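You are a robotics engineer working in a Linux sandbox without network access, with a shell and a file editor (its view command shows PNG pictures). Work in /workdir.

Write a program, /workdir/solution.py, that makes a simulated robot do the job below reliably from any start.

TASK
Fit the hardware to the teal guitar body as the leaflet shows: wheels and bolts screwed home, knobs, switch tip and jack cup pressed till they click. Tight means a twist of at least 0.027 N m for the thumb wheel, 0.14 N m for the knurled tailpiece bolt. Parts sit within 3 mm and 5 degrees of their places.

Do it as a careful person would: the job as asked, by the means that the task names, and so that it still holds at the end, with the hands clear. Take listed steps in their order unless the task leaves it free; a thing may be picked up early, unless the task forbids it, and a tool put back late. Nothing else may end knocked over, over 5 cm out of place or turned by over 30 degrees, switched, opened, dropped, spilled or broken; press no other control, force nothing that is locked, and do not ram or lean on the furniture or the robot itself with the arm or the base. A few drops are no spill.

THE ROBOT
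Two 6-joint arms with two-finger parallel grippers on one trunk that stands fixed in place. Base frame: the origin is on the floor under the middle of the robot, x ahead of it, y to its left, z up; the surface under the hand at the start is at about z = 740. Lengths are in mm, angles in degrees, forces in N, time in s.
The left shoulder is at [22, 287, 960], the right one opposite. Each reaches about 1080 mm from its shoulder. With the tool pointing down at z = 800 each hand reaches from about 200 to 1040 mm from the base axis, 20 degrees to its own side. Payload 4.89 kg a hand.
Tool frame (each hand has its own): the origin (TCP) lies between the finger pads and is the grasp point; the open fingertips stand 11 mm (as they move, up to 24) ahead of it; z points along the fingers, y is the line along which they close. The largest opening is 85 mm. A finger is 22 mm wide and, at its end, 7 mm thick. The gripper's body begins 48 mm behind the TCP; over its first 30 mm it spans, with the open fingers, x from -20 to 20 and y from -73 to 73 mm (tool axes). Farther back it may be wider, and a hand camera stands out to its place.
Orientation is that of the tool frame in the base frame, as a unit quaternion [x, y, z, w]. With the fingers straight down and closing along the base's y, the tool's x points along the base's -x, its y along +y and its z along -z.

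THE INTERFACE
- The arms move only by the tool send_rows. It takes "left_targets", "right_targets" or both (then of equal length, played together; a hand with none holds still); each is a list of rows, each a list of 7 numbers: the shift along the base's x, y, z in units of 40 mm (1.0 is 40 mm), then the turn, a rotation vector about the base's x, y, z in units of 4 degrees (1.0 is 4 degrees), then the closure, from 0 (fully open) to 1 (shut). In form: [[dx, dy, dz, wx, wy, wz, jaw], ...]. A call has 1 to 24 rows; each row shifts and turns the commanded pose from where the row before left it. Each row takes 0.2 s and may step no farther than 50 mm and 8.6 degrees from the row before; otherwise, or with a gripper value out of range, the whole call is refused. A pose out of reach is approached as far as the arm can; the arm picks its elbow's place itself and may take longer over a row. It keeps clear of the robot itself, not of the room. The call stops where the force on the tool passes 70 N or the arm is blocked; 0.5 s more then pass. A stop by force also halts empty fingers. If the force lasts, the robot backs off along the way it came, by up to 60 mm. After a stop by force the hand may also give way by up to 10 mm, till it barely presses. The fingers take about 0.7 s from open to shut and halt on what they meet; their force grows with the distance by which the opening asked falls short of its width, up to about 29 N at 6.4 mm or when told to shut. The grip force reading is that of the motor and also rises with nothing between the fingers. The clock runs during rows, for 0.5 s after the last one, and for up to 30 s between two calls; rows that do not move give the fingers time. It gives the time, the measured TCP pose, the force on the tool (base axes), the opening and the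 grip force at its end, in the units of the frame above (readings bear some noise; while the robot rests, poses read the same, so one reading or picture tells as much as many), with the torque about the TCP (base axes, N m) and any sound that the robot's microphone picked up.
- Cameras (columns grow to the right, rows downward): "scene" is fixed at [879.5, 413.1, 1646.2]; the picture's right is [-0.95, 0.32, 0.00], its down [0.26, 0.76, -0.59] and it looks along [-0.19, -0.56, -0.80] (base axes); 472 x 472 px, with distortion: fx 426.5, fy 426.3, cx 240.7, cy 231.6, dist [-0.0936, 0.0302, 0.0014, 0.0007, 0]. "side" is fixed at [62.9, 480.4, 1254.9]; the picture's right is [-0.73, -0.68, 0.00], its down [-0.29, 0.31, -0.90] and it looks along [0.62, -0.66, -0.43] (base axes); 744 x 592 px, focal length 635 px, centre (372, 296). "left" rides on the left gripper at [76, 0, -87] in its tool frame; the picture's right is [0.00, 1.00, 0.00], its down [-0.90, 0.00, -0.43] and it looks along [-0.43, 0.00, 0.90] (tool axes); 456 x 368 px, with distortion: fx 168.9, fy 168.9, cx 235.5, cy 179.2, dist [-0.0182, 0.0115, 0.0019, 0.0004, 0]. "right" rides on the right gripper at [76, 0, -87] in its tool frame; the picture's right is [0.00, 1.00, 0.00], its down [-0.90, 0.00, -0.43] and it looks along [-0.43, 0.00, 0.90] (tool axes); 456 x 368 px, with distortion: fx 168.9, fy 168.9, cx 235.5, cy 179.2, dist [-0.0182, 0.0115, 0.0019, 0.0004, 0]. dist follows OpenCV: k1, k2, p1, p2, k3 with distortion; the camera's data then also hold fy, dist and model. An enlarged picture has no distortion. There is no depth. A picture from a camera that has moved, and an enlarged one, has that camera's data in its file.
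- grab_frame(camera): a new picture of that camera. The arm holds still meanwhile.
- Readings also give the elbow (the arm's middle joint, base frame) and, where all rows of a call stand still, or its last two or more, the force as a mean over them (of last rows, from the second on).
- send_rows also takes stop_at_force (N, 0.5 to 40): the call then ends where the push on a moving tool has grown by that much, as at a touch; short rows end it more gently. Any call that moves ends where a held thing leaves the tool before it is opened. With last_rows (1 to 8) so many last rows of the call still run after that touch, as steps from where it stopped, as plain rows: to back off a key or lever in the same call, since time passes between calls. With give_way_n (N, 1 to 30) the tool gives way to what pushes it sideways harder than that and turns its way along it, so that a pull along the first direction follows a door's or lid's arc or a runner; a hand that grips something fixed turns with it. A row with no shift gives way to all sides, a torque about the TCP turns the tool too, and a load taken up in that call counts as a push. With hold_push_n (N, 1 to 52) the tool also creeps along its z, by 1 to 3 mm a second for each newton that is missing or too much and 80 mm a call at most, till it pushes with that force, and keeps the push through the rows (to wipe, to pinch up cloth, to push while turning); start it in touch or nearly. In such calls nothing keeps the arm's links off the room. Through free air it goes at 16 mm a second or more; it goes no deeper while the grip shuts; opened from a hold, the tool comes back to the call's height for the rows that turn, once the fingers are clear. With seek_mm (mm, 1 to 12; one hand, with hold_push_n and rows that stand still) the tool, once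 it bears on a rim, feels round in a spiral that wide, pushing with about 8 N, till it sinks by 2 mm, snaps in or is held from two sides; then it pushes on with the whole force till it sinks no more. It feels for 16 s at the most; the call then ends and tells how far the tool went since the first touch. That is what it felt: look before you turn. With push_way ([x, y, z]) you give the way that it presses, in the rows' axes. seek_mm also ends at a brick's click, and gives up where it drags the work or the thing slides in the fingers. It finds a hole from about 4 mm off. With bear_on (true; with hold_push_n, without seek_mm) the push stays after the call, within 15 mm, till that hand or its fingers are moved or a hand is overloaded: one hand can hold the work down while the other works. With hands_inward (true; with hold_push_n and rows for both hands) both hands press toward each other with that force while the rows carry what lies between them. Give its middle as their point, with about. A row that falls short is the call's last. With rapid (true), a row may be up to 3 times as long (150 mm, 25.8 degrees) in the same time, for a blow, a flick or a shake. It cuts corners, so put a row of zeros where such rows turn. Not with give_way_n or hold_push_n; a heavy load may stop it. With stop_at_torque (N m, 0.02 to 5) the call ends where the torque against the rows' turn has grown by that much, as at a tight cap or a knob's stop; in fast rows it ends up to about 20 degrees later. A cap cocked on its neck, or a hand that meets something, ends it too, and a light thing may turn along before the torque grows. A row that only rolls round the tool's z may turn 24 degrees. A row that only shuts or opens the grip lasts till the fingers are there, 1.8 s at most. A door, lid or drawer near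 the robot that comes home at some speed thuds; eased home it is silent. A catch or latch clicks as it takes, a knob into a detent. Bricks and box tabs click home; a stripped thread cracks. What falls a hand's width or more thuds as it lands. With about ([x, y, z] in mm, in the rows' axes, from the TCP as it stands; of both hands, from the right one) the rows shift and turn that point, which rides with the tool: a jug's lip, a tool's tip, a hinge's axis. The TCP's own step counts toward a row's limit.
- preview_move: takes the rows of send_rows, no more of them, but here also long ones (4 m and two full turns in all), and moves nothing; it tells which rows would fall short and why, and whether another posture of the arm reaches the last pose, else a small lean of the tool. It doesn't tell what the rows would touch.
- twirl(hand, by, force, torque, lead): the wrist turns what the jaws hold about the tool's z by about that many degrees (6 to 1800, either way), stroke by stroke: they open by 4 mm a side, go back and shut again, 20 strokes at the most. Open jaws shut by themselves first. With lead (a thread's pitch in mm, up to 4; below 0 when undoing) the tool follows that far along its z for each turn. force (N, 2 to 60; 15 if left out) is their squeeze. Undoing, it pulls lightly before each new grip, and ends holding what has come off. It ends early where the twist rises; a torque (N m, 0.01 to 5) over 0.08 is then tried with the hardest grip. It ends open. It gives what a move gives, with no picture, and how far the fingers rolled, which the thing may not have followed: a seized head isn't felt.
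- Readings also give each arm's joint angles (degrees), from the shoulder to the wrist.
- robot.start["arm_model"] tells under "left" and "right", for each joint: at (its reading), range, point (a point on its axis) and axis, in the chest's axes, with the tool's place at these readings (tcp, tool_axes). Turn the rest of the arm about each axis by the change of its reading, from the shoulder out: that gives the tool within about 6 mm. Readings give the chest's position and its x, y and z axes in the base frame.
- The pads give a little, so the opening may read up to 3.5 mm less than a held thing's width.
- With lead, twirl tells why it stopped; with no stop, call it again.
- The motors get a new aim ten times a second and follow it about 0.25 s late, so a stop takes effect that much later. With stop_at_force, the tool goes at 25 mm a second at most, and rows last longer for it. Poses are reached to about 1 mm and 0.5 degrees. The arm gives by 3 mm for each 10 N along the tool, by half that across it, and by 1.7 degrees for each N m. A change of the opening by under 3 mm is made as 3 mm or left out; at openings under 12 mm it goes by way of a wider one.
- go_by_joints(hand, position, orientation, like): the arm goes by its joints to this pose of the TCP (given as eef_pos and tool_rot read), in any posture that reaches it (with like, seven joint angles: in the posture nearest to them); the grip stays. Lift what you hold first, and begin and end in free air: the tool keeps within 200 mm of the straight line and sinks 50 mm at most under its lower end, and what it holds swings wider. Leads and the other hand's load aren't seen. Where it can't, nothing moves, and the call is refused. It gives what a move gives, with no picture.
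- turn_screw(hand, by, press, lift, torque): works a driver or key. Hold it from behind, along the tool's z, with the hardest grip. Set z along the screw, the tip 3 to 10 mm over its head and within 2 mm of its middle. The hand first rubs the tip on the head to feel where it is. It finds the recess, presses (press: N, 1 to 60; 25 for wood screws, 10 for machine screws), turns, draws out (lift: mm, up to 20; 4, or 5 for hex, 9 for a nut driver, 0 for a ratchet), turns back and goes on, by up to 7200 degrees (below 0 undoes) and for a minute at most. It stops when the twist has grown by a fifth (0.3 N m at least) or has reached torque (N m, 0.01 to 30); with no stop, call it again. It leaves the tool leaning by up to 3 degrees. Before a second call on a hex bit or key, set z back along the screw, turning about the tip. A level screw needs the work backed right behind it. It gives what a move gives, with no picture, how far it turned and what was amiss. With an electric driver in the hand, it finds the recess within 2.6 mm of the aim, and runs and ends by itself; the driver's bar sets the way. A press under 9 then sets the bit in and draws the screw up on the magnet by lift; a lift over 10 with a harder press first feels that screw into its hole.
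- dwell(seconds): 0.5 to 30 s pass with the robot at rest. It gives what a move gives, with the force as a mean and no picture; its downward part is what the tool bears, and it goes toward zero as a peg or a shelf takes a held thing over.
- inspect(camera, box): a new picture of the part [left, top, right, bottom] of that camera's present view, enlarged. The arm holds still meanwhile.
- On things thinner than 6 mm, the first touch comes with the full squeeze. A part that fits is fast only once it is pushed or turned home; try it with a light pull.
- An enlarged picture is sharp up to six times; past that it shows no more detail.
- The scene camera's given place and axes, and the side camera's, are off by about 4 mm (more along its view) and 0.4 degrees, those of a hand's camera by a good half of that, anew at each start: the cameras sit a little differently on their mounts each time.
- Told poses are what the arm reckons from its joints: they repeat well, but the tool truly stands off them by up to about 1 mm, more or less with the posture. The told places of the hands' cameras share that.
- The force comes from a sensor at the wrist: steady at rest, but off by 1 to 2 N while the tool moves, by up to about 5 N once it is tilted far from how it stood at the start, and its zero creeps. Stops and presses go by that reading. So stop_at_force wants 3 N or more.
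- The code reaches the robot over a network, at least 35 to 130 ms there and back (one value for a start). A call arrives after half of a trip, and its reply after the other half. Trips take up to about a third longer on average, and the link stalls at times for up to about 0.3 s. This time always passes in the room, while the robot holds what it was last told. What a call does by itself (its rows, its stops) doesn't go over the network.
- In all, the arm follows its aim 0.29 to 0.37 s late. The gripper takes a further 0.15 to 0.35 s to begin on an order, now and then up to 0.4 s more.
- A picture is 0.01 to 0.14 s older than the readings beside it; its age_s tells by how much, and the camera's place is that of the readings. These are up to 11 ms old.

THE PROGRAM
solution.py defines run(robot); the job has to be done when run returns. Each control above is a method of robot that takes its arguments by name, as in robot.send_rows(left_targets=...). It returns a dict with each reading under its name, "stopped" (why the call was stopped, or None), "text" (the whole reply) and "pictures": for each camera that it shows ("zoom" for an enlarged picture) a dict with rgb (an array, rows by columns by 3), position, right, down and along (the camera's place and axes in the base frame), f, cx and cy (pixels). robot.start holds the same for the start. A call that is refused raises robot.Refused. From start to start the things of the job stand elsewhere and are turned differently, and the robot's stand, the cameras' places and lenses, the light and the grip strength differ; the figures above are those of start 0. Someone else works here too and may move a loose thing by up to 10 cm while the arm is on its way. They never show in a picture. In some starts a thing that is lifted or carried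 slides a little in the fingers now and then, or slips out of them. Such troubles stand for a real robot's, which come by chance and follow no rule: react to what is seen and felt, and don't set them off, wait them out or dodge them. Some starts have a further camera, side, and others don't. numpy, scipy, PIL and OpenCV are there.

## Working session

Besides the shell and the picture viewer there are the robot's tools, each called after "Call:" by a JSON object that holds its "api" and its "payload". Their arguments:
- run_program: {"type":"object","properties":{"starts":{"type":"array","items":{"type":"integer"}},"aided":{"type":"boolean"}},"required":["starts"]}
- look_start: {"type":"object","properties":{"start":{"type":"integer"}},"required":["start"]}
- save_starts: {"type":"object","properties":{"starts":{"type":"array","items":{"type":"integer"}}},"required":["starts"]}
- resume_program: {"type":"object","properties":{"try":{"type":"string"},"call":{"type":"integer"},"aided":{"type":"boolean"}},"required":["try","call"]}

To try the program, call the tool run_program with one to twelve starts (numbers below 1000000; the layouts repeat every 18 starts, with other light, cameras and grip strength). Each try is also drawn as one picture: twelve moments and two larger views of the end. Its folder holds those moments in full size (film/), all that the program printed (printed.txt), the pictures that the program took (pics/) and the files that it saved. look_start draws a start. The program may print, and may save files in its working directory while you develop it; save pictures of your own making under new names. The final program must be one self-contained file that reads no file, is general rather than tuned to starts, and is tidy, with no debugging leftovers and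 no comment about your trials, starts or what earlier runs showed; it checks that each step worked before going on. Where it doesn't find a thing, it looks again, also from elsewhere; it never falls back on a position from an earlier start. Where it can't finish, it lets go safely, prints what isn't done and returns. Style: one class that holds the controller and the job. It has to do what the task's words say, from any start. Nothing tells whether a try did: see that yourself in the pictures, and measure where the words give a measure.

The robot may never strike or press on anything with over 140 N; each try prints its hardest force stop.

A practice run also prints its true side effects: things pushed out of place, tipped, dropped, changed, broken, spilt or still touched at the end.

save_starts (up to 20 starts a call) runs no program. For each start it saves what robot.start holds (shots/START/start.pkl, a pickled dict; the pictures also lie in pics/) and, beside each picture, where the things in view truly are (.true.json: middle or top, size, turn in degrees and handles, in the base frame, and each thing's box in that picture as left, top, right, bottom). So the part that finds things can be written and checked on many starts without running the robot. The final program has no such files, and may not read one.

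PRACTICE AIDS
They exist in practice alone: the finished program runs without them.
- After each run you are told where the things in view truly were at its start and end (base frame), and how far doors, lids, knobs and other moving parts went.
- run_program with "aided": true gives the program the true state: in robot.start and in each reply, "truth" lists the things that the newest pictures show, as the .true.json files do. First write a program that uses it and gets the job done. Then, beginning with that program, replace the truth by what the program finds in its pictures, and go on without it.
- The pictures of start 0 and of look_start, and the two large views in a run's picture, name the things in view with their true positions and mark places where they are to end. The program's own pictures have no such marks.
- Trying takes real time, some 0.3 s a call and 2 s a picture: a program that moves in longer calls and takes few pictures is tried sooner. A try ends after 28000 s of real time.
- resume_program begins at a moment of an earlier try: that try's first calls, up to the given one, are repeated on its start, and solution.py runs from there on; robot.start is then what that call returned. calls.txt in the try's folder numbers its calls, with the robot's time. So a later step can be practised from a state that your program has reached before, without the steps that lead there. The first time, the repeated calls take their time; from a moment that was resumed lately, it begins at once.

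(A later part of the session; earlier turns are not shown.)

Call:
{"api": "run_program", "payload": {"starts": [264,265,266,267,268,269,270,271,272,273,274,275]}}

```text
start 264: the program ran to its end; ended at 1242 s after 713 calls; force stops 0; side effects: none; picture: runs/047_start264/film.png
truly, at the start (base frame, mm): cream pickup middle [662.0, -573.0, 754.0], turned -176.0 degrees; cream pickup middle [824.0, -581.0, 754.0], turned 63.0 degrees; six-saddle bridge middle [480.0, -549.0, 746.0], turned -88.0 degrees; tailpiece middle [558.0, -622.0, 746.0], turned 43.0 degrees; cream switch ring middle [582.0, 45.0, 765.0], turned -90.0 degrees; thumb wheel middle [630.0, 70.0, 766.0], turned -90.0 degrees; knurled tailpiece bolt middle [745.0, 70.0, 758.0], turned -90.0 degrees; orange ribbed knob middle [415.0, -78.0, 748.0], turned -98.0 degrees; black ribbed knob middle [413.0, -178.0, 748.0], turned 140.0 degrees; thumb wheel middle [675.0, 62.0, 758.0], turned -79.0 degrees; knurled tailpiece bolt middle [745.0, 20.0, 758.0], turned -90.0 degrees; orange ribbed knob middle [638.0, 133.0, 748.0], turned 75.0 degrees; black ribbed knob middle [517.0, 16.0, 748.0], turned -142.0 degrees; cream switch tip middle [714.0, 51.0, 761.0], turned -101.0 degrees; jack cup middle [685.0, 20.0, 759.0], turned -90.0 degrees; black lead middle [519.0, 216.0, 743.0]
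truly, at the end (base frame, mm): cream pickup middle [610.0, -262.0, 783.0], turned -90.0 degrees; cream pickup middle [609.0, -358.0, 783.0], turned 90.0 degrees; six-saddle bridge middle [609.0, -220.0, 799.0], turned -90.0 degrees; tailpiece middle [609.0, -175.0, 791.0], turned 90.0 degrees; cream switch ring middle [693.0, -420.0, 786.0], turned -90.0 degrees; thumb wheel middle [572.0, -220.0, 790.0], turned -90.0 degrees; knurled tailpiece bolt middle [650.0, -174.0, 791.0], turned -122.0 degrees; orange ribbed knob middle [511.0, -240.0, 796.0], turned -100.0 degrees; black ribbed knob middle [524.0, -162.0, 796.0], turned 137.0 degrees; thumb wheel middle [646.0, -220.0, 790.0], turned -94.0 degrees; knurled tailpiece bolt middle [568.0, -174.0, 791.0], turned -108.0 degrees; orange ribbed knob middle [484.0, -195.0, 796.0], turned 75.0 degrees; black ribbed knob middle [497.0, -117.0, 796.0], turned -140.0 degrees; cream switch tip middle [693.0, -420.0, 805.0], turned -163.0 degrees; jack cup middle [564.0, -92.0, 781.0], turned -90.0 degrees; black plug middle [500.0, 309.0, 746.0], turned 129.0 degrees

start 265: the program ran to its end; ended at 1208 s after 712 calls; force stops 0; side effects: none; picture: runs/047_start265/film.png
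truly, at the start (base frame, mm): cream pickup middle [628.0, -492.0, 754.0], turned 27.0 degrees; cream pickup middle [956.0, -460.0, 754.0], turned -168.0 degrees; six-saddle bridge middle [530.0, -463.0, 746.0], turned 92.0 degrees; tailpiece middle [504.0, -521.0, 746.0], turned 108.0 degrees; cream switch ring middle [632.0, 145.0, 765.0], turned -90.0 degrees; thumb wheel middle [680.0, 170.0, 766.0], turned -90.0 degrees; knurled tailpiece bolt middle [795.0, 170.0, 758.0], turned -90.0 degrees; orange ribbed knob middle [517.0, 158.0, 748.0], turned -140.0 degrees; black ribbed knob middle [867.0, 181.0, 748.0], turned -76.0 degrees; thumb wheel middle [685.0, 131.0, 763.0], turned -93.0 degrees; knurled tailpiece bolt middle [795.0, 120.0, 758.0], turned -90.0 degrees; orange ribbed knob middle [746.0, 230.0, 748.0], turned 169.0 degrees; black ribbed knob middle [541.0, 226.0, 748.0], turned -41.0 degrees; cream switch tip middle [621.0, 183.0, 761.0], turned -53.0 degrees; jack cup middle [735.0, 120.0, 759.0], turned -90.0 degrees; black lead middle [569.0, 316.0, 743.0]
truly, at the end (base frame, mm): cream pickup middle [660.0, -162.0, 783.0], turned 90.0 degrees; cream pickup middle [660.0, -258.0, 783.0], turned -90.0 degrees; six-saddle bridge middle [660.0, -120.0, 799.0], turned 90.0 degrees; tailpiece middle [660.0, -74.0, 791.0], turned 89.0 degrees; cream switch ring middle [743.0, -320.0, 786.0], turned -60.0 degrees; thumb wheel middle [697.0, -120.0, 790.0], turned -91.0 degrees; knurled tailpiece bolt middle [701.0, -74.0, 791.0], turned -109.0 degrees; orange ribbed knob middle [562.0, -140.0, 796.0], turned -137.0 degrees; black ribbed knob middle [548.0, -17.0, 796.0], turned -61.0 degrees; thumb wheel middle [623.0, -120.0, 790.0], turned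 -160.0 degrees; knurled tailpiece bolt middle [619.0, -74.0, 791.0], turned -110.0 degrees; orange ribbed knob middle [535.0, -95.0, 796.0], turned 166.0 degrees; black ribbed knob middle [575.0, -62.0, 796.0], turned -45.0 degrees; cream switch tip middle [743.0, -320.0, 805.0], turned 162.0 degrees; jack cup middle [615.0, 8.0, 781.0], turned -90.0 degrees; black plug middle [550.0, 409.0, 746.0], turned 129.0 degrees

start 266: the program ran to its end; ended at 1379 s after 796 calls; force stops 0; side effects: none; picture: runs/047_start266/film.png
truly, at the start (base frame, mm): cream pickup middle [803.0, -443.0, 754.0], turned -92.0 degrees; cream pickup middle [843.0, -527.0, 754.0], turned -150.0 degrees; six-saddle bridge middle [926.0, -471.0, 746.0], turned -29.0 degrees; tailpiece middle [669.0, -493.0, 746.0], turned 129.0 degrees; cream switch ring middle [732.0, 145.0, 765.0], turned -90.0 degrees; thumb wheel middle [780.0, 170.0, 766.0], turned -90.0 degrees; knurled tailpiece bolt middle [895.0, 170.0, 758.0], turned -90.0 degrees; orange ribbed knob middle [592.0, 103.0, 748.0], turned -142.0 degrees; black ribbed knob middle [639.0, 169.0, 748.0], turned -138.0 degrees; thumb wheel middle [780.0, 120.0, 766.0], turned -90.0 degrees; knurled tailpiece bolt middle [895.0, 120.0, 758.0], turned -90.0 degrees; orange ribbed knob middle [699.0, 229.0, 748.0], turned -144.0 degrees; black ribbed knob middle [998.0, 113.0, 748.0], turned -92.0 degrees; cream switch tip middle [771.0, 145.0, 761.0], turned 170.0 degrees; jack cup middle [835.0, 120.0, 759.0], turned -90.0 degrees; black lead middle [669.0, 316.0, 743.0]
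truly, at the end (base frame, mm): cream pickup middle [760.0, -162.0, 783.0], turned -90.0 degrees; cream pickup middle [760.0, -258.0, 783.0], turned -90.0 degrees; six-saddle bridge middle [759.0, -120.0, 799.0], turned -90.0 degrees; tailpiece middle [758.0, -75.0, 791.0], turned 90.0 degrees; cream switch ring middle [843.0, -320.0, 786.0], turned -90.0 degrees; thumb wheel middle [796.0, -120.0, 790.0], turned -135.0 degrees; knurled tailpiece bolt middle [800.0, -74.0, 791.0], turned -153.0 degrees; orange ribbed knob middle [661.0, -141.0, 796.0], turned -138.0 degrees; black ribbed knob middle [674.0, -63.0, 796.0], turned -135.0 degrees; thumb wheel middle [722.0, -120.0, 790.0], turned -60.0 degrees; knurled tailpiece bolt middle [718.0, -74.0, 791.0], turned -102.0 degrees; orange ribbed knob middle [634.0, -96.0, 796.0], turned -141.0 degrees; black ribbed knob middle [647.0, -18.0, 796.0], turned -92.0 degrees; cream switch tip middle [843.0, -320.0, 805.0], turned 163.0 degrees; jack cup middle [714.0, 8.0, 781.0], turned -89.0 degrees; black plug middle [650.0, 409.0, 746.0], turned 129.0 degrees

start 267: the program ran to its end; ended at 1137 s after 656 calls; force stops 0; side effects: none; picture: runs/047_start267/film.png
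truly, at the start (base frame, mm): cream pickup middle [697.0, -717.0, 754.0], turned -142.0 degrees; cream pickup middle [587.0, -727.0, 754.0], turned 176.0 degrees; six-saddle bridge middle [478.0, -683.0, 746.0], turned 52.0 degrees; tailpiece middle [394.0, -697.0, 746.0], turned 14.0 degrees; cream switch ring middle [532.0, -55.0, 765.0], turned -90.0 degrees; thumb wheel middle [580.0, -30.0, 766.0], turned -90.0 degrees; knurled tailpiece bolt middle [695.0, -30.0, 758.0], turned -90.0 degrees; orange ribbed knob middle [460.0, -81.0, 748.0], turned -99.0 degrees; black ribbed knob middle [753.0, -83.0, 748.0], turned -13.0 degrees; thumb wheel middle [580.0, -80.0, 766.0], turned -90.0 degrees; knurled tailpiece bolt middle [695.0, -80.0, 758.0], turned -90.0 degrees; orange ribbed knob middle [525.0, 28.0, 748.0], turned 95.0 degrees; black ribbed knob middle [415.0, -18.0, 748.0], turned -92.0 degrees; cream switch tip middle [558.0, -85.0, 761.0], turned 79.0 degrees; jack cup middle [635.0, -80.0, 759.0], turned -90.0 degrees; black lead middle [569.0, 116.0, 743.0]
truly, at the end (base frame, mm): cream pickup middle [560.0, -458.0, 783.0], turned -89.0 degrees; cream pickup middle [559.0, -362.0, 783.0], turned -90.0 degrees; six-saddle bridge middle [560.0, -320.0, 799.0], turned 90.0 degrees; tailpiece middle [559.0, -274.0, 791.0], turned 90.0 degrees; cream switch ring middle [643.0, -519.0, 786.0], turned -90.0 degrees; thumb wheel middle [596.0, -320.0, 790.0], turned -90.0 degrees; knurled tailpiece bolt middle [600.0, -274.0, 791.0], turned -108.0 degrees; orange ribbed knob middle [461.0, -340.0, 796.0], turned -102.0 degrees; black ribbed knob middle [447.0, -217.0, 796.0], turned -15.0 degrees; thumb wheel middle [522.0, -320.0, 790.0], turned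 -89.0 degrees; knurled tailpiece bolt middle [518.0, -274.0, 791.0], turned -106.0 degrees; orange ribbed knob middle [434.0, -295.0, 796.0], turned 96.0 degrees; black ribbed knob middle [474.0, -262.0, 796.0], turned -94.0 degrees; cream switch tip middle [643.0, -520.0, 805.0], turned -162.0 degrees; jack cup middle [514.0, -192.0, 781.0], turned -90.0 degrees; teal guitar body middle [559.0, -372.0, 775.0], turned -90.0 degrees

start 268: the program ran to its end; ended at 1298 s after 768 calls; force stops 0; side effects: none; picture: runs/047_start268/film.png
truly, at the start (base frame, mm): cream pickup middle [738.0, -464.0, 754.0], turned -125.0 degrees; cream pickup middle [885.0, -481.0, 754.0], turned 114.0 degrees; six-saddle bridge middle [569.0, -438.0, 746.0], turned -93.0 degrees; tailpiece middle [547.0, -511.0, 746.0], turned -61.0 degrees; cream switch ring middle [632.0, 145.0, 765.0], turned -90.0 degrees; thumb wheel middle [680.0, 170.0, 766.0], turned -90.0 degrees; knurled tailpiece bolt middle [795.0, 170.0, 758.0], turned -90.0 degrees; orange ribbed knob middle [588.0, 217.0, 748.0], turned -112.0 degrees; black ribbed knob middle [504.0, 246.0, 748.0], turned 142.0 degrees; thumb wheel middle [692.0, 132.0, 758.0], turned -96.0 degrees; knurled tailpiece bolt middle [795.0, 120.0, 758.0], turned -90.0 degrees; orange ribbed knob middle [710.0, 253.0, 748.0], turned -114.0 degrees; black ribbed knob middle [501.0, 118.0, 748.0], turned 18.0 degrees; cream switch tip middle [650.0, 74.0, 745.0], turned -10.0 degrees; jack cup middle [735.0, 120.0, 759.0], turned -90.0 degrees; black lead middle [569.0, 316.0, 743.0]
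truly, at the end (base frame, mm): cream pickup middle [660.0, -162.0, 783.0], turned -90.0 degrees; cream pickup middle [660.0, -258.0, 783.0], turned 90.0 degrees; six-saddle bridge middle [660.0, -119.0, 799.0], turned -90.0 degrees; tailpiece middle [660.0, -74.0, 791.0], turned -90.0 degrees; cream switch ring middle [743.0, -319.0, 786.0], turned -89.0 degrees; thumb wheel middle [697.0, -120.0, 790.0], turned -90.0 degrees; knurled tailpiece bolt middle [701.0, -74.0, 791.0], turned -107.0 degrees; orange ribbed knob middle [562.0, -140.0, 796.0], turned -110.0 degrees; black ribbed knob middle [548.0, -17.0, 796.0], turned 59.0 degrees; thumb wheel middle [623.0, -120.0, 790.0], turned -126.0 degrees; knurled tailpiece bolt middle [619.0, -74.0, 791.0], turned -110.0 degrees; orange ribbed knob middle [535.0, -95.0, 796.0], turned -113.0 degrees; black ribbed knob middle [575.0, -62.0, 796.0], turned 16.0 degrees; cream switch tip middle [743.0, -320.0, 805.0], turned -160.0 degrees; jack cup middle [615.0, 8.0, 781.0], turned -89.0 degrees; black plug middle [550.0, 409.0, 746.0], turned 118.0 degrees

start 269: the program ran to its end; ended at 1338 s after 729 calls; force stops 0; side effects: none; picture: runs/047_start269/film.png
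truly, at the start (base frame, mm): cream pickup middle [878.0, -349.0, 754.0], turned -86.0 degrees; cream pickup middle [692.0, -488.0, 754.0], turned 52.0 degrees; six-saddle bridge middle [861.0, -504.0, 746.0], turned 115.0 degrees; tailpiece middle [548.0, -524.0, 746.0], turned -138.0 degrees; cream switch ring middle [582.0, 145.0, 765.0], turned -90.0 degrees; thumb wheel middle [630.0, 170.0, 766.0], turned -90.0 degrees; knurled tailpiece bolt middle [745.0, 170.0, 758.0], turned -90.0 degrees; orange ribbed knob middle [513.0, 151.0, 748.0], turned -3.0 degrees; black ribbed knob middle [470.0, 270.0, 748.0], turned 9.0 degrees; thumb wheel middle [643.0, 132.0, 758.0], turned -92.0 degrees; knurled tailpiece bolt middle [745.0, 120.0, 758.0], turned -90.0 degrees; orange ribbed knob middle [521.0, 225.0, 748.0], turned -160.0 degrees; black ribbed knob middle [615.0, 223.0, 748.0], turned 47.0 degrees; cream switch tip middle [611.0, 140.0, 761.0], turned -154.0 degrees; jack cup middle [685.0, 120.0, 759.0], turned -90.0 degrees; teal guitar body middle [610.0, -172.0, 775.0], turned -90.0 degrees
truly, at the end (base frame, mm): cream pickup middle [609.0, -162.0, 783.0], turned -90.0 degrees; cream pickup middle [610.0, -258.0, 783.0], turned 90.0 degrees; six-saddle bridge middle [609.0, -120.0, 799.0], turned 90.0 degrees; tailpiece middle [609.0, -74.0, 791.0], turned -90.0 degrees; cream switch ring middle [693.0, -320.0, 786.0], turned -90.0 degrees; thumb wheel middle [646.0, -120.0, 790.0], turned -89.0 degrees; knurled tailpiece bolt middle [650.0, -74.0, 791.0], turned -109.0 degrees; orange ribbed knob middle [511.0, -140.0, 796.0], turned -4.0 degrees; black ribbed knob middle [497.0, -17.0, 796.0], turned 11.0 degrees; thumb wheel middle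 [572.0, -120.0, 790.0], turned -122.0 degrees; knurled tailpiece bolt middle [568.0, -74.0, 791.0], turned -108.0 degrees; orange ribbed knob middle [484.0, -95.0, 796.0], turned -163.0 degrees; black ribbed knob middle [524.0, -62.0, 796.0], turned -14.0 degrees; cream switch tip middle [693.0, -320.0, 805.0], turned 159.0 degrees; jack cup middle [564.0, 8.0, 781.0], turned -91.0 degrees; black plug middle [500.0, 409.0, 746.0], turned 129.0 degrees

start 270: the program ran to its end; ended at 1254 s after 723 calls; force stops 0; side effects: none; picture: runs/047_start270/film.png
truly, at the start (base frame, mm): cream pickup middle [913.0, -495.0, 754.0], turned -41.0 degrees; cream pickup middle [796.0, -477.0, 754.0], turned 98.0 degrees; six-saddle bridge middle [513.0, -372.0, 746.0], turned 170.0 degrees; tailpiece middle [630.0, -509.0, 746.0], turned 146.0 degrees; cream switch ring middle [682.0, 145.0, 765.0], turned -90.0 degrees; thumb wheel middle [730.0, 170.0, 766.0], turned -90.0 degrees; knurled tailpiece bolt middle [845.0, 170.0, 758.0], turned -90.0 degrees; orange ribbed knob middle [575.0, 171.0, 748.0], turned -162.0 degrees; black ribbed knob middle [577.0, 100.0, 748.0], turned -2.0 degrees; thumb wheel middle [743.0, 132.0, 758.0], turned -95.0 degrees; knurled tailpiece bolt middle [845.0, 120.0, 758.0], turned -90.0 degrees; orange ribbed knob middle [918.0, 149.0, 748.0], turned 89.0 degrees; black ribbed knob middle [697.0, 211.0, 748.0], turned 80.0 degrees; cream switch tip middle [672.0, 116.0, 761.0], turned 73.0 degrees; jack cup middle [785.0, 120.0, 759.0], turned -90.0 degrees; black lead middle [619.0, 316.0, 743.0]
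truly, at the end (base frame, mm): cream pickup middle [710.0, -258.0, 783.0], turned -90.0 degrees; cream pickup middle [709.0, -163.0, 783.0], turned 90.0 degrees; six-saddle bridge middle [709.0, -120.0, 799.0], turned 90.0 degrees; tailpiece middle [709.0, -74.0, 791.0], turned 90.0 degrees; cream switch ring middle [793.0, -320.0, 786.0], turned -120.0 degrees; thumb wheel middle [746.0, -120.0, 790.0], turned -88.0 degrees; knurled tailpiece bolt middle [750.0, -74.0, 791.0], turned -109.0 degrees; orange ribbed knob middle [611.0, -141.0, 796.0], turned -164.0 degrees; black ribbed knob middle [624.0, -62.0, 796.0], turned -3.0 degrees; thumb wheel middle [672.0, -120.0, 790.0], turned -139.0 degrees; knurled tailpiece bolt middle [668.0, -74.0, 791.0], turned -107.0 degrees; orange ribbed knob middle [584.0, -96.0, 796.0], turned 90.0 degrees; black ribbed knob middle [597.0, -18.0, 796.0], turned 167.0 degrees; cream switch tip middle [793.0, -320.0, 805.0], turned 152.0 degrees; jack cup middle [664.0, 8.0, 781.0], turned -90.0 degrees; black plug middle [600.0, 409.0, 746.0], turned 129.0 degrees

start 271: the program ran to its end; ended at 1243 s after 684 calls; force stops 0; side effects: none; picture: runs/047_start271/film.png
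truly, at the start (base frame, mm): cream pickup middle [873.0, -621.0, 754.0], turned 106.0 degrees; cream pickup middle [734.0, -644.0, 754.0], turned 8.0 degrees; six-saddle bridge middle [652.0, -620.0, 746.0], turned 119.0 degrees; tailpiece middle [554.0, -608.0, 746.0], turned -44.0 degrees; cream switch ring middle [682.0, -5.0, 765.0], turned -90.0 degrees; thumb wheel middle [730.0, 20.0, 766.0], turned -90.0 degrees; knurled tailpiece bolt middle [845.0, 20.0, 758.0], turned -90.0 degrees; orange ribbed knob middle [609.0, -46.0, 748.0], turned -67.0 degrees; black ribbed knob middle [925.0, 44.0, 748.0], turned -29.0 degrees; thumb wheel middle [730.0, -30.0, 766.0], turned -90.0 degrees; knurled tailpiece bolt middle [845.0, -30.0, 758.0], turned -90.0 degrees; orange ribbed knob middle [592.0, 79.0, 748.0], turned -108.0 degrees; black ribbed knob middle [534.0, -53.0, 748.0], turned 16.0 degrees; cream switch tip middle [784.0, -9.0, 761.0], turned -136.0 degrees; jack cup middle [785.0, -30.0, 759.0], turned -90.0 degrees; black lead middle [619.0, 166.0, 743.0]
truly, at the end (base frame, mm): cream pickup middle [710.0, -408.0, 783.0], turned 90.0 degrees; cream pickup middle [710.0, -311.0, 783.0], turned 90.0 degrees; six-saddle bridge middle [710.0, -270.0, 799.0], turned 90.0 degrees; tailpiece middle [709.0, -224.0, 791.0], turned -90.0 degrees; cream switch ring middle [793.0, -469.0, 786.0], turned -90.0 degrees; thumb wheel middle [747.0, -269.0, 790.0], turned -90.0 degrees; knurled tailpiece bolt middle [751.0, -223.0, 791.0], turned -107.0 degrees; orange ribbed knob middle [612.0, -290.0, 796.0], turned -69.0 degrees; black ribbed knob middle [598.0, -167.0, 796.0], turned -29.0 degrees; thumb wheel middle [673.0, -270.0, 790.0], turned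 -90.0 degrees; knurled tailpiece bolt middle [669.0, -224.0, 791.0], turned -108.0 degrees; orange ribbed knob middle [585.0, -245.0, 796.0], turned -105.0 degrees; black ribbed knob middle [625.0, -212.0, 796.0], turned 15.0 degrees; cream switch tip middle [793.0, -469.0, 805.0], turned -19.0 degrees; jack cup middle [664.0, -142.0, 781.0], turned -90.0 degrees; black plug middle [600.0, 259.0, 746.0], turned 129.0 degrees

start 272: the program ran to its end; ended at 1293 s after 732 calls; force stops 0; side effects: none; picture: runs/047_start272/film.png
truly, at the start (base frame, mm): cream pickup middle [970.0, -472.0, 754.0], turned 99.0 degrees; cream pickup middle [864.0, -493.0, 754.0], turned -79.0 degrees; six-saddle bridge middle [761.0, -510.0, 746.0], turned 178.0 degrees; tailpiece middle [655.0, -495.0, 746.0], turned 64.0 degrees; cream switch ring middle [732.0, 145.0, 765.0], turned -90.0 degrees; thumb wheel middle [780.0, 170.0, 766.0], turned -90.0 degrees; knurled tailpiece bolt middle [895.0, 170.0, 758.0], turned -90.0 degrees; orange ribbed knob middle [647.0, 216.0, 748.0], turned 86.0 degrees; black ribbed knob middle [583.0, 115.0, 748.0], turned 81.0 degrees; thumb wheel middle [780.0, 120.0, 766.0], turned -90.0 degrees; knurled tailpiece bolt middle [895.0, 120.0, 758.0], turned -90.0 degrees; orange ribbed knob middle [855.0, 228.0, 748.0], turned -128.0 degrees; black ribbed knob middle [566.0, -35.0, 748.0], turned 79.0 degrees; cream switch tip middle [731.0, 109.0, 761.0], turned -98.0 degrees; jack cup middle [835.0, 120.0, 759.0], turned -90.0 degrees; black lead middle [669.0, 316.0, 743.0]
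truly, at the end (base frame, mm): cream pickup middle [760.0, -258.0, 783.0], turned 90.0 degrees; cream pickup middle [759.0, -162.0, 783.0], turned -90.0 degrees; six-saddle bridge middle [759.0, -119.0, 799.0], turned 90.0 degrees; tailpiece middle [759.0, -74.0, 791.0], turned 90.0 degrees; cream switch ring middle [843.0, -320.0, 786.0], turned -45.0 degrees; thumb wheel middle [797.0, -120.0, 790.0], turned -90.0 degrees; knurled tailpiece bolt middle [800.0, -74.0, 791.0], turned -106.0 degrees; orange ribbed knob middle [662.0, -140.0, 796.0], turned 85.0 degrees; black ribbed knob middle [647.0, -17.0, 796.0], turned 79.0 degrees; thumb wheel middle [723.0, -120.0, 790.0], turned -90.0 degrees; knurled tailpiece bolt middle [718.0, -74.0, 791.0], turned -109.0 degrees; orange ribbed knob middle [635.0, -95.0, 796.0], turned -130.0 degrees; black ribbed knob middle [674.0, -62.0, 796.0], turned 76.0 degrees; cream switch tip middle [843.0, -320.0, 805.0], turned -162.0 degrees; jack cup middle [714.0, 8.0, 781.0], turned -90.0 degrees; black plug middle [650.0, 409.0, 746.0], turned 129.0 degrees

start 273: the program ran to its end; ended at 1267 s after 725 calls; force stops 0; side effects: none; picture: runs/047_start273/film.png
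truly, at the start (base frame, mm): cream pickup middle [948.0, -608.0, 754.0], turned -87.0 degrees; cream pickup middle [840.0, -591.0, 754.0], turned 150.0 degrees; six-saddle bridge middle [730.0, -600.0, 746.0], turned -150.0 degrees; tailpiece middle [639.0, -585.0, 746.0], turned 4.0 degrees; cream switch ring middle [732.0, 45.0, 765.0], turned -90.0 degrees; thumb wheel middle [780.0, 70.0, 766.0], turned -90.0 degrees; knurled tailpiece bolt middle [895.0, 70.0, 758.0], turned -90.0 degrees; orange ribbed knob middle [620.0, 18.0, 748.0], turned -88.0 degrees; black ribbed knob middle [992.0, 94.0, 748.0], turned 118.0 degrees; thumb wheel middle [780.0, 20.0, 766.0], turned -90.0 degrees; knurled tailpiece bolt middle [895.0, 20.0, 758.0], turned -90.0 degrees; orange ribbed knob middle [630.0, 90.0, 748.0], turned 75.0 degrees; black ribbed knob middle [678.0, 2.0, 748.0], turned -142.0 degrees; cream switch tip middle [763.0, 5.0, 761.0], turned 155.0 degrees; jack cup middle [835.0, 20.0, 759.0], turned -90.0 degrees; black lead middle [669.0, 216.0, 743.0]
truly, at the end (base frame, mm): cream pickup middle [760.0, -357.0, 783.0], turned -90.0 degrees; cream pickup middle [760.0, -261.0, 783.0], turned 90.0 degrees; six-saddle bridge middle [759.0, -219.0, 799.0], turned -90.0 degrees; tailpiece middle [760.0, -173.0, 791.0], turned 90.0 degrees; cream switch ring middle [844.0, -419.0, 786.0], turned -89.0 degrees; thumb wheel middle [797.0, -219.0, 790.0], turned -90.0 degrees; knurled tailpiece bolt middle [800.0, -173.0, 791.0], turned -109.0 degrees; orange ribbed knob middle [662.0, -240.0, 796.0], turned -88.0 degrees; black ribbed knob middle [647.0, -117.0, 796.0], turned 118.0 degrees; thumb wheel middle [723.0, -219.0, 790.0], turned -105.0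 degrees; knurled tailpiece bolt middle [718.0, -173.0, 791.0], turned -109.0 degrees; orange ribbed knob middle [634.0, -195.0, 796.0], turned 75.0 degrees; black ribbed knob middle [674.0, -162.0, 796.0], turned -139.0 degrees; cream switch tip middle [843.0, -419.0, 805.0], turned -162.0 degrees; jack cup middle [714.0, -91.0, 781.0], turned -90.0 degrees; black plug middle [650.0, 309.0, 746.0], turned 129.0 degrees

start 274: the program ran to its end; ended at 1486 s after 814 calls; force stops 0; side effects: none; picture: runs/047_start274/film.png
truly, at the start (base frame, mm): cream pickup middle [929.0, -606.0, 754.0], turned 153.0 degrees; cream pickup middle [799.0, -593.0, 754.0], turned -7.0 degrees; six-saddle bridge middle [565.0, -589.0, 746.0], turned -120.0 degrees; tailpiece middle [679.0, -618.0, 746.0], turned -96.0 degrees; cream switch ring middle [682.0, 45.0, 765.0], turned -90.0 degrees; thumb wheel middle [730.0, 70.0, 766.0], turned -90.0 degrees; knurled tailpiece bolt middle [845.0, 70.0, 758.0], turned -90.0 degrees; orange ribbed knob middle [580.0, 122.0, 748.0], turned 134.0 degrees; black ribbed knob middle [571.0, 57.0, 748.0], turned -80.0 degrees; thumb wheel middle [730.0, 20.0, 766.0], turned -90.0 degrees; knurled tailpiece bolt middle [845.0, 20.0, 758.0], turned -90.0 degrees; orange ribbed knob middle [800.0, 136.0, 748.0], turned -98.0 degrees; black ribbed knob middle [748.0, 140.0, 748.0], turned 171.0 degrees; cream switch tip middle [670.0, 22.0, 761.0], turned -136.0 degrees; jack cup middle [785.0, 20.0, 759.0], turned -90.0 degrees; teal guitar body middle [710.0, -273.0, 775.0], turned -90.0 degrees
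truly, at the end (base frame, mm): cream pickup middle [709.0, -358.0, 783.0], turned 90.0 degrees; cream pickup middle [709.0, -262.0, 783.0], turned -90.0 degrees; six-saddle bridge middle [709.0, -220.0, 799.0], turned -90.0 degrees; tailpiece middle [709.0, -175.0, 791.0], turned -90.0 degrees; cream switch ring middle [793.0, -419.0, 786.0], turned -120.0 degrees; thumb wheel middle [746.0, -220.0, 790.0], turned -90.0 degrees; knurled tailpiece bolt middle [750.0, -174.0, 791.0], turned 60.0 degrees; orange ribbed knob middle [611.0, -240.0, 796.0], turned 135.0 degrees; black ribbed knob middle [624.0, -162.0, 796.0], turned -78.0 degrees; thumb wheel middle [672.0, -220.0, 790.0], turned -90.0 degrees; knurled tailpiece bolt middle [668.0, -174.0, 791.0], turned -109.0 degrees; orange ribbed knob middle [584.0, -195.0, 796.0], turned -99.0 degrees; black ribbed knob middle [597.0, -117.0, 796.0], turned 168.0 degrees; cream switch tip middle [793.0, -420.0, 805.0], turned 152.0 degrees; jack cup middle [664.0, -92.0, 781.0], turned -90.0 degrees; black plug middle [600.0, 309.0, 746.0], turned 129.0 degrees

start 275: the program ran to its end; ended at 1244 s after 730 calls; force stops 0; side effects: none; picture: runs/047_start275/film.png
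truly, at the start (base frame, mm): cream pickup middle [811.0, -547.0, 754.0], turned 80.0 degrees; cream pickup middle [651.0, -548.0, 754.0], turned 24.0 degrees; six-saddle bridge middle [551.0, -530.0, 746.0], turned 94.0 degrees; tailpiece middle [479.0, -594.0, 746.0], turned -53.0 degrees; cream switch ring middle [582.0, 95.0, 765.0], turned -90.0 degrees; thumb wheel middle [630.0, 120.0, 766.0], turned -90.0 degrees; knurled tailpiece bolt middle [745.0, 120.0, 758.0], turned -90.0 degrees; orange ribbed knob middle [443.0, 159.0, 748.0], turned -6.0 degrees; black ribbed knob middle [515.0, 162.0, 748.0], turned -138.0 degrees; thumb wheel middle [630.0, 70.0, 766.0], turned -90.0 degrees; knurled tailpiece bolt middle [745.0, 70.0, 758.0], turned -90.0 degrees; orange ribbed knob middle [415.0, -99.0, 748.0], turned 130.0 degrees; black ribbed knob middle [453.0, 47.0, 748.0], turned -26.0 degrees; cream switch tip middle [597.0, 51.0, 761.0], turned -57.0 degrees; jack cup middle [685.0, 70.0, 759.0], turned -90.0 degrees; black lead middle [619.0, 266.0, 743.0]
truly, at the end (base frame, mm): cream pickup middle [610.0, -308.0, 783.0], turned 90.0 degrees; cream pickup middle [610.0, -213.0, 783.0], turned 90.0 degrees; six-saddle bridge middle [610.0, -170.0, 799.0], turned 90.0 degrees; tailpiece middle [610.0, -125.0, 791.0], turned -90.0 degrees; cream switch ring middle [693.0, -370.0, 786.0], turned -89.0 degrees; thumb wheel middle [647.0, -170.0, 790.0], turned -90.0 degrees; knurled tailpiece bolt middle [650.0, -124.0, 791.0], turned -109.0 degrees; orange ribbed knob middle [485.0, -146.0, 796.0], turned -7.0 degrees; black ribbed knob middle [497.0, -68.0, 796.0], turned -135.0 degrees; thumb wheel middle [573.0, -171.0, 790.0], turned -90.0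 degrees; knurled tailpiece bolt middle [568.0, -125.0, 791.0], turned -110.0 degrees; orange ribbed knob middle [512.0, -191.0, 796.0], turned 133.0 degrees; black ribbed knob middle [524.0, -113.0, 796.0], turned -25.0 degrees; cream switch tip middle [693.0, -370.0, 805.0], turned 164.0 degrees; jack cup middle [564.0, -43.0, 781.0], turned -89.0 degrees; black plug middle [500.0, 359.0, 746.0], turned 129.0 degrees
```

```bash
cd /workdir; ls runs/047_start264; for d in runs/047_*; do echo "$d printed: $(cat $d/printed.txt | wc -c) bytes: $(head -c 200 $d/printed.txt | tr '\n' ' ')"; done; sed -n '1,6p;150,160p' runs/047_start264/calls.txt | cut -c1-220
```

```text
calls.txt
film
film.png
pics
printed.txt
solution.py
runs/047_start264 printed: 0 bytes: 
runs/047_start265 printed: 0 bytes: 
runs/047_start266 printed: 0 bytes: 
runs/047_start267 printed: 0 bytes: 
runs/047_start268 printed: 0 bytes: 
runs/047_start269 printed: 0 bytes: 
runs/047_start270 printed: 0 bytes: 
runs/047_start271 printed: 0 bytes: 
runs/047_start272 printed: 0 bytes: 
runs/047_start273 printed: 0 bytes: 
runs/047_start274 printed: 0 bytes: 
runs/047_start275 printed: 0 bytes: 
1 7.2 s send_rows
2 9.6 s send_rows
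3 9.7 s inspect
4 13.8 s send_rows
5 15.6 s send_rows
6 15.7 s inspect
150 292.7 s send_rows
151 295.6 s send_rows
152 296.8 s send_rows
153 298.1 s send_rows
154 299.4 s send_rows
155 301.9 s send_rows
156 303.7 s send_rows
157 306.6 s send_rows
158 307.7 s send_rows
159 309.1 s send_rows
160 310.4 s send_rows
```

View /workdir/runs/047_start274/film.png

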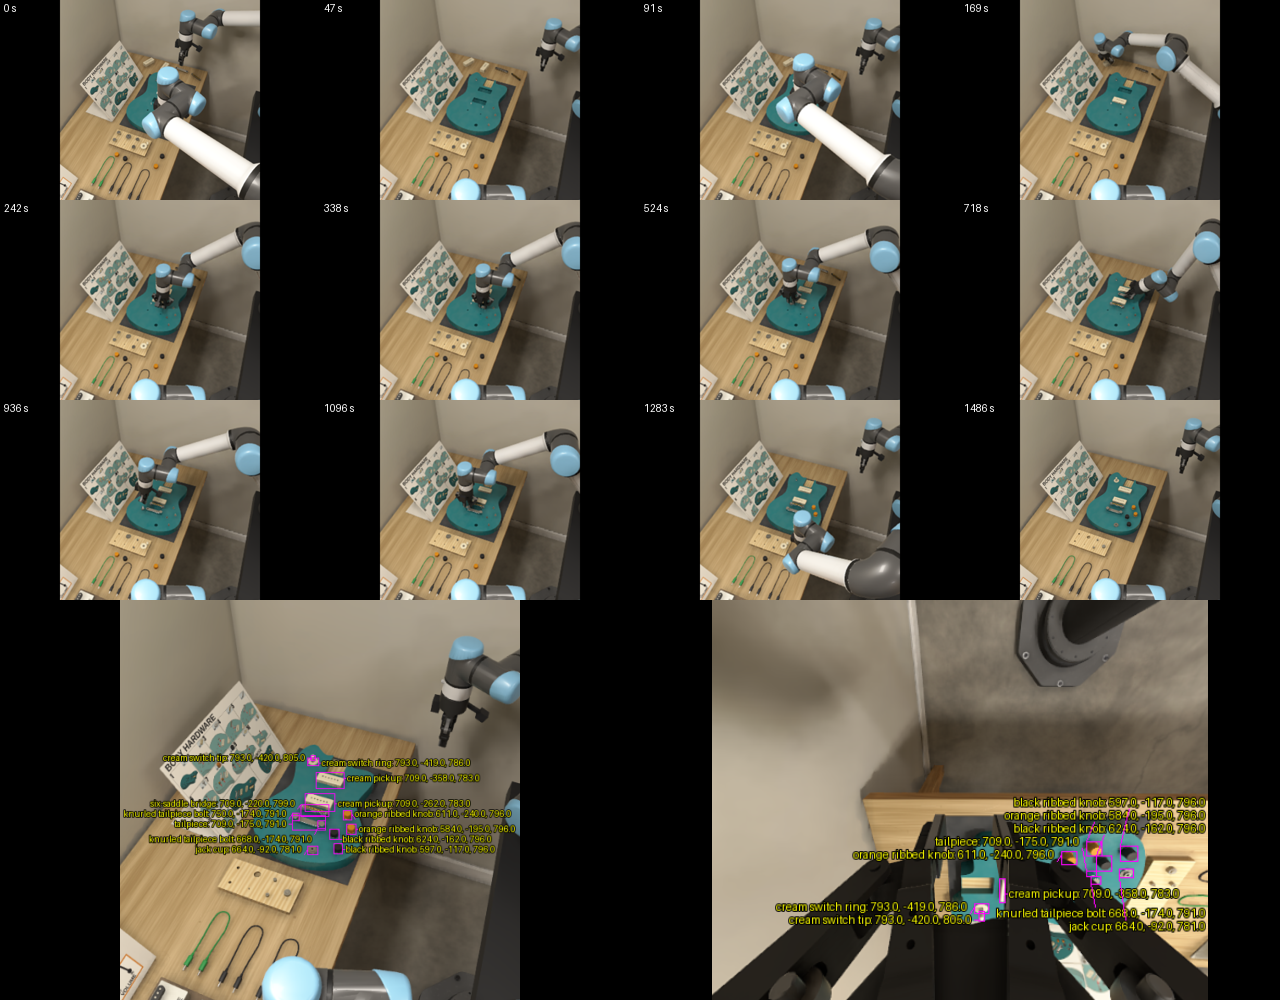

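```bash
cd /workdir; python - <<'EOF'
import glob
for d in sorted(glob.glob('runs/047_*')):
    rows=[l.split() for l in open(d+'/calls.txt')]
    k=0; runs=[]
    for i,r in enumerate(rows):
        if r[3]=='inspect': k+=1
        else:
            if k>=4: runs.append((i, float(r[1])))
            k=0
    print(d, len(rows), 'inspects', sum(r[3]=='inspect' for r in rows), 'top views at', [int(t) for _,t in runs])
EOF
sed -n 1,275p solution.py
```

```text
runs/047_start264 713 inspects 122 top views at [69, 74, 81, 85, 120, 588]
runs/047_start265 712 inspects 112 top views at [68, 73, 80, 83, 114]
runs/047_start266 796 inspects 134 top views at [69, 74, 81, 85, 116, 844, 891]
runs/047_start267 656 inspects 106 top views at [71, 77, 81, 85, 114]
runs/047_start268 768 inspects 131 top views at [68, 72, 79, 82, 116, 1084, 1128]
runs/047_start269 729 inspects 125 top views at [76, 85, 92, 96, 127, 575, 622]
runs/047_start270 723 inspects 110 top views at [69, 74, 81, 85, 119]
runs/047_start271 684 inspects 112 top views at [69, 75, 79, 82, 110, 1129]
runs/047_start272 732 inspects 112 top views at [71, 76, 84, 87, 121]
runs/047_start273 725 inspects 123 top views at [70, 78, 86, 89, 123, 151]
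runs/047_start274 814 inspects 144 top views at [76, 83, 91, 94, 126, 608, 669, 960, 1010]
runs/047_start275 730 inspects 120 top views at [74, 82, 89, 93, 119, 162]
"""Fits the hardware to the teal guitar body in the leaflet's order.

Lengths are mm and angles degrees. A pose is a 4 x 4 matrix in the base frame.
"""
import itertools
from contextlib import suppress
from functools import lru_cache
from types import SimpleNamespace

import cv2
import numpy as np
from scipy.optimize import least_squares
from scipy.spatial import ConvexHull
from scipy.spatial.transform import Rotation

UP = np.array([0.0, 0.0, 1.0])
inv = np.linalg.inv
norm = np.linalg.norm


# ---------------------------------------------------------------- geometry

def frame(place=(0, 0, 0), turn=(0, 0, 0)):
    """Pose from a place and a rotation vector."""
    pose = np.eye(4)
    pose[:3, :3] = cv2.Rodrigues(np.radians(np.asarray(turn, float)))[0]
    pose[:3, 3] = place
    return pose


def upright(place, yaw=0.0):
    """Pose at a place, turned about the vertical."""
    return frame(place, (0, 0, yaw))


def tool_pose(place, yaw=0.0, tilt=0.0):
    """Fingers down, closing level; a positive tilt lifts the hand's camera."""
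    return upright(place, yaw) @ frame(turn=(0, 180 + tilt, 0))


def tool_angles(pose):
    """Yaw, tilt and sideways lean of a tool pose."""
    return Rotation.from_matrix(pose[:3, :3] @ np.diag([-1.0, 1.0, -1.0])).as_euler("ZYX", degrees=True)


def shifted(pose, shift):
    return frame(shift) @ pose


def raised(pose, height):
    return shifted(pose, UP * height)


def swivelled(pose, point, yaw):
    """The pose turned about the upright through one of its points."""
    pivot = apply(pose, point)
    return upright(pivot, yaw) @ shifted(pose, -pivot)


def apply(pose, points):
    return np.asarray(points, float) @ pose[:3, :3].T + pose[:3, 3]


def turn_between(start, end):
    """Rotation vector, in base axes, that takes one pose's axes to another's."""
    return Rotation.from_matrix(end[:3, :3] @ start[:3, :3].T).as_rotvec(degrees=True)


def heading(vector):
    """Direction of a vector as seen from above."""
    return np.degrees(np.arctan2(vector[1], vector[0]))


def lean(pose):
    """Angle between a pose's z and the vertical."""
    return np.degrees(np.arccos(np.clip(pose[2, 2], -1, 1)))


def wrap(angle, period=360):
    return (angle + period / 2) % period - period / 2


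def unit(vectors):
    return vectors / np.maximum(norm(vectors, axis=-1, keepdims=True), 1e-9)


def arm_chain(model, angles):
    """Tool pose, joint points and joint axes, in the chest's axes, at these joint angles."""
    moved, points, axes = np.eye(4), [], []
    for point, axis, change in zip(model["point"], model["axis"], np.subtract(angles, model["at"])):
        points.append(apply(moved, point))
        axes.append(moved[:3, :3] @ axis)
        moved = moved @ frame(point, np.multiply(axis, change)) @ frame(np.negative(point))
    tool = frame(model["tcp"])
    tool[:3, :3] = np.transpose(model["tool_axes"])
    return moved @ tool, np.array(points), np.array(axes)


def arm_solve(model, target):
    """Joint angles and joint points for a tool pose in the chest's axes, or None."""
    angles = np.array(model["at"], float)
    low, high = np.transpose(model["range"])
    for _ in range(40):
        tool, points, axes = arm_chain(model, angles)
        error = np.r_[target[:3, 3] - tool[:3, 3], np.radians(turn_between(tool, target)) * 200]
        if norm(error) < 0.5:
            return angles, points
        jacobian = np.c_[np.cross(axes, tool[:3, 3] - points), axes * 200].T
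        step = np.degrees(np.linalg.solve(jacobian.T @ jacobian + 30 * np.eye(len(angles)), jacobian.T @ error))
        angles = np.clip(angles + step * min(1, 30 / abs(step).max()), low, high)
    return None


def middle_of(model, pose):
    return apply(pose, UP * model.height / 2)


def gripped(part, tool):
    """Pose of a part in the tool's frame once the fingers have squared and centred it."""
    pose = inv(tool) @ part.pose
    if not part.model.long:
        pose = pose @ upright((0, 0, 0), heading(pose[1]) - 90)
    across = max((side * pose[:3, k] for k in (1, 2) for side in (-1, 1)), key=lambda axis: axis[1])
    turn = unit(np.cross(across, (0, 1, 0))) * np.degrees(np.arccos(min(across[1], 1)))
    middle = middle_of(part.model, pose)
    return frame(middle * (1, 0, 1), turn) @ shifted(pose, -middle)


# ---------------------------------------------------------------- shapes

def outline(core, radius, spacing):
    """Points round a convex core (point, line or polygon) grown by a radius: (core points, normals)."""
    core = np.asarray(core, float)
    sides = np.roll(core, -1, axis=0) - core
    facing = np.arctan2(-sides[:, 0], sides[:, 1])
    bases, angles = [], []
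    for k, corner in enumerate(core):
        sweep = (facing[k] - facing[k - 1]) % (2 * np.pi) or 2 * np.pi
        count = max(int(sweep * radius / spacing), int(sweep * 2.6)) if radius else 0
        angles += list(facing[k - 1] + sweep * (np.arange(count) + 0.5) / max(count, 1))
        bases += [corner] * count
        count = int(norm(sides[k]) / spacing)
        angles += [facing[k]] * count
        bases += [corner + sides[k] * (i + 0.5) / count for i in range(count)]
    return np.array(bases), np.c_[np.cos(angles), np.sin(angles)]


def ring(core, radius, height, spacing):
    """Points and tangents of a level outline."""
    bases, normals = outline(core, radius, spacing)
    level = np.zeros(len(bases))
    return np.c_[bases + radius * normals, level + height], np.c_[-normals[:, 1], normals[:, 0], level]


def dot(x=0.0, y=0.0):
    return [(x, y)]


def box(half_x, half_y, x=0.0, y=0.0):
    return [(x + half_x, y + half_y), (x - half_x, y + half_y), (x - half_x, y - half_y), (x + half_x, y - half_y)]


def bar(half_length):
    return [(half_length, 0), (-half_length, 0)]


def hexagon(across, x=0.0, y=0.0):
    return [(x + across / 3 ** 0.5 * np.cos(a), y + across / 3 ** 0.5 * np.sin(a)) for a in np.arange(6) * np.pi / 3]


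def hull(core, profile):
    """Half spaces of a convex solid."""
    around = np.exp(1j * np.arange(24) * np.pi / 12)
    points = [(x + r * a.real, y + r * a.imag, z) for x, y in core for r, z, *_ in profile for a in around]
    return np.unique(ConvexHull(points).equations.round(4), axis=0)


def shape(solids, marks=(), spacing=0.7):
    """A thing's model.

    solids: (core, profile), a profile being (radius, height, is a crease) from the bottom up;
    marks: (core, radius, height) of holes and spots on its level faces.
    A ring that is no crease shows only where one of the two faces that meet in it is turned away.
    """
    rings = [(*ring(core, r, z, spacing), np.array([[0, 1], [0, -1]])) for core, r, z in marks]
    for core, profile in solids:
        faces = [(0, -1)] + [(z1 - z0, r0 - r1) for (r0, z0, _), (r1, z1, _) in zip(profile, profile[1:])] + [(0, 1)]
        for k, (r, z, crease) in enumerate(profile):
            rings.append((*ring(core, r, z, spacing), np.array([[0, 1], [0, -1]] if crease else faces[k:k + 2])))
    points, tangents = (np.vstack([entry[k] for entry in rings]) for k in (0, 1))
    slopes = np.concatenate([np.broadcast_to(faces, (len(found), 2, 2)) for found, _, faces in rings])
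    normals = slopes[..., :1] * np.cross(tangents, UP)[:, None] + slopes[..., 1:] * UP
    return SimpleNamespace(solids=solids, spacing=spacing, hulls=[hull(*solid) for solid in solids],
                           points=points, tangents=tangents, normals=normals)


def hidden(points, eye, planes, slack):
    """Which points a convex solid, shrunk by slack, hides from the eye."""
    at_point = points @ planes[:, :3].T + planes[:, 3] + slack
    change = eye @ planes[:, :3].T + planes[:, 3] + slack - at_point
    crossing = -at_point / np.where(abs(change) < 1e-9, 1e-9, change)
    enter = np.where(change <= -1e-9, crossing, 0).max(axis=1)
    leave = np.where(change > -1e-9, crossing, 1).min(axis=1)
    return enter < leave


def visible_edges(model, eye):
    """Points and tangents of the model's edges and contours as seen from the eye (its own frame)."""
    shows = np.einsum("nfk,nk->nf", model.normals, eye - model.points).prod(axis=1) < 0
    points, tangents = [model.points[shows]], [model.tangents[shows]]
    for core, profile in model.solids:
        for (r0, z0, _), (r1, z1, _) in zip(profile, profile[1:]):
            count = int(np.hypot(r1 - r0, z1 - z0) / model.spacing)
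            if count < 2:
                continue
            for corner in np.asarray(core, float):
                to_eye = eye[:2] - corner
                cosine = (r0 + (r1 - r0) / (z1 - z0) * (eye[2] - z0)) / max(norm(to_eye), 1e-6)
                for side in (-1, 1) if abs(cosine) < 1 else ():
                    angle = np.arctan2(to_eye[1], to_eye[0]) + side * np.arccos(cosine)
                    normal = np.array([np.cos(angle), np.sin(angle)])
                    if corner @ normal >= max(np.dot(core, normal)) - 1e-6:
                        low, high = np.r_[corner + r0 * normal, z0], np.r_[corner + r1 * normal, z1]
                        points.append(low + np.outer((np.arange(count) + 0.5) / count, high - low))
                        tangents.append(np.tile(unit(high - low), (count, 1)))
    points, tangents = np.vstack(points), np.vstack(tangents)
    seen = np.ones(len(points), bool)
    for planes in model.hulls:
        seen &= ~hidden(points, eye, planes, 0.05)
    return points[seen], tangents[seen]


def placed(planes, pose):
    """Half spaces of a solid that stands at this pose."""
    normals = planes[:, :3] @ pose[:3, :3].T
    return np.c_[normals, planes[:, 3] - normals @ pose[:3, 3]]


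def hardware(name, count, solids, marks=(), spacing=0.7, **facts):
    """Model of a part, with the facts that its handling needs."""
    model = shape(solids, marks, spacing)
    vars(model).update(name=name, count=count, long=False, rests=(0,), topples=(), pitch=0, clicks=False, push=0,
                       clear=0.45, slack=4, steepest=63 if facts.get("long") else 56,
                       height=model.points[:, 2].max(), radius=norm(model.points[:, :2], axis=1).max())
    vars(model).update(facts)
    return model


def fingertip(opening):
    """How far the fingertips stand ahead of the TCP."""
    return np.interp(opening, (9, 25, 42, 64, 85), (24, 23.4, 21.7, 17.5, 10.5))


def grid(*axes):
    return np.stack(np.meshgrid(*axes), axis=-1).reshape(-1, len(axes))


@lru_cache(maxsize=256)
def hand_points(width, opening):
    """Points of a hand whose fingers close from an opening to a width, in the tool frame."""
    tip = fingertip(width)
    half = np.vstack([
        grid(np.linspace(-11, 11, 9), np.linspace(width / 2 + 0.5, opening / 2 + 7, 5), tip - np.r_[0, 4, 9, 16, 25]),
        grid((-18, 0, 18), opening / 2 + np.r_[0, 8, 16], [tip - 33]),
        grid((-14, 0, 14), opening / 2 + np.r_[24, 34], [tip - 45]),
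        grid((-25, 0, 25), (0, 25, 50), [-46]),
        grid((-14, 0, 14), (62, 71), [-59]),
        grid((-70, -40, 45), (0, 40), (-72, -140, -210)),
        grid((60, 85, 110), (0, 20), (-70, -100, -130))])
    return np.vstack([half, half * (1, -1, 1)])


def finger_hulls(opening):
    """Half spaces of the two fingers and the palm, in the tool frame."""
    tip = fingertip(opening)
```

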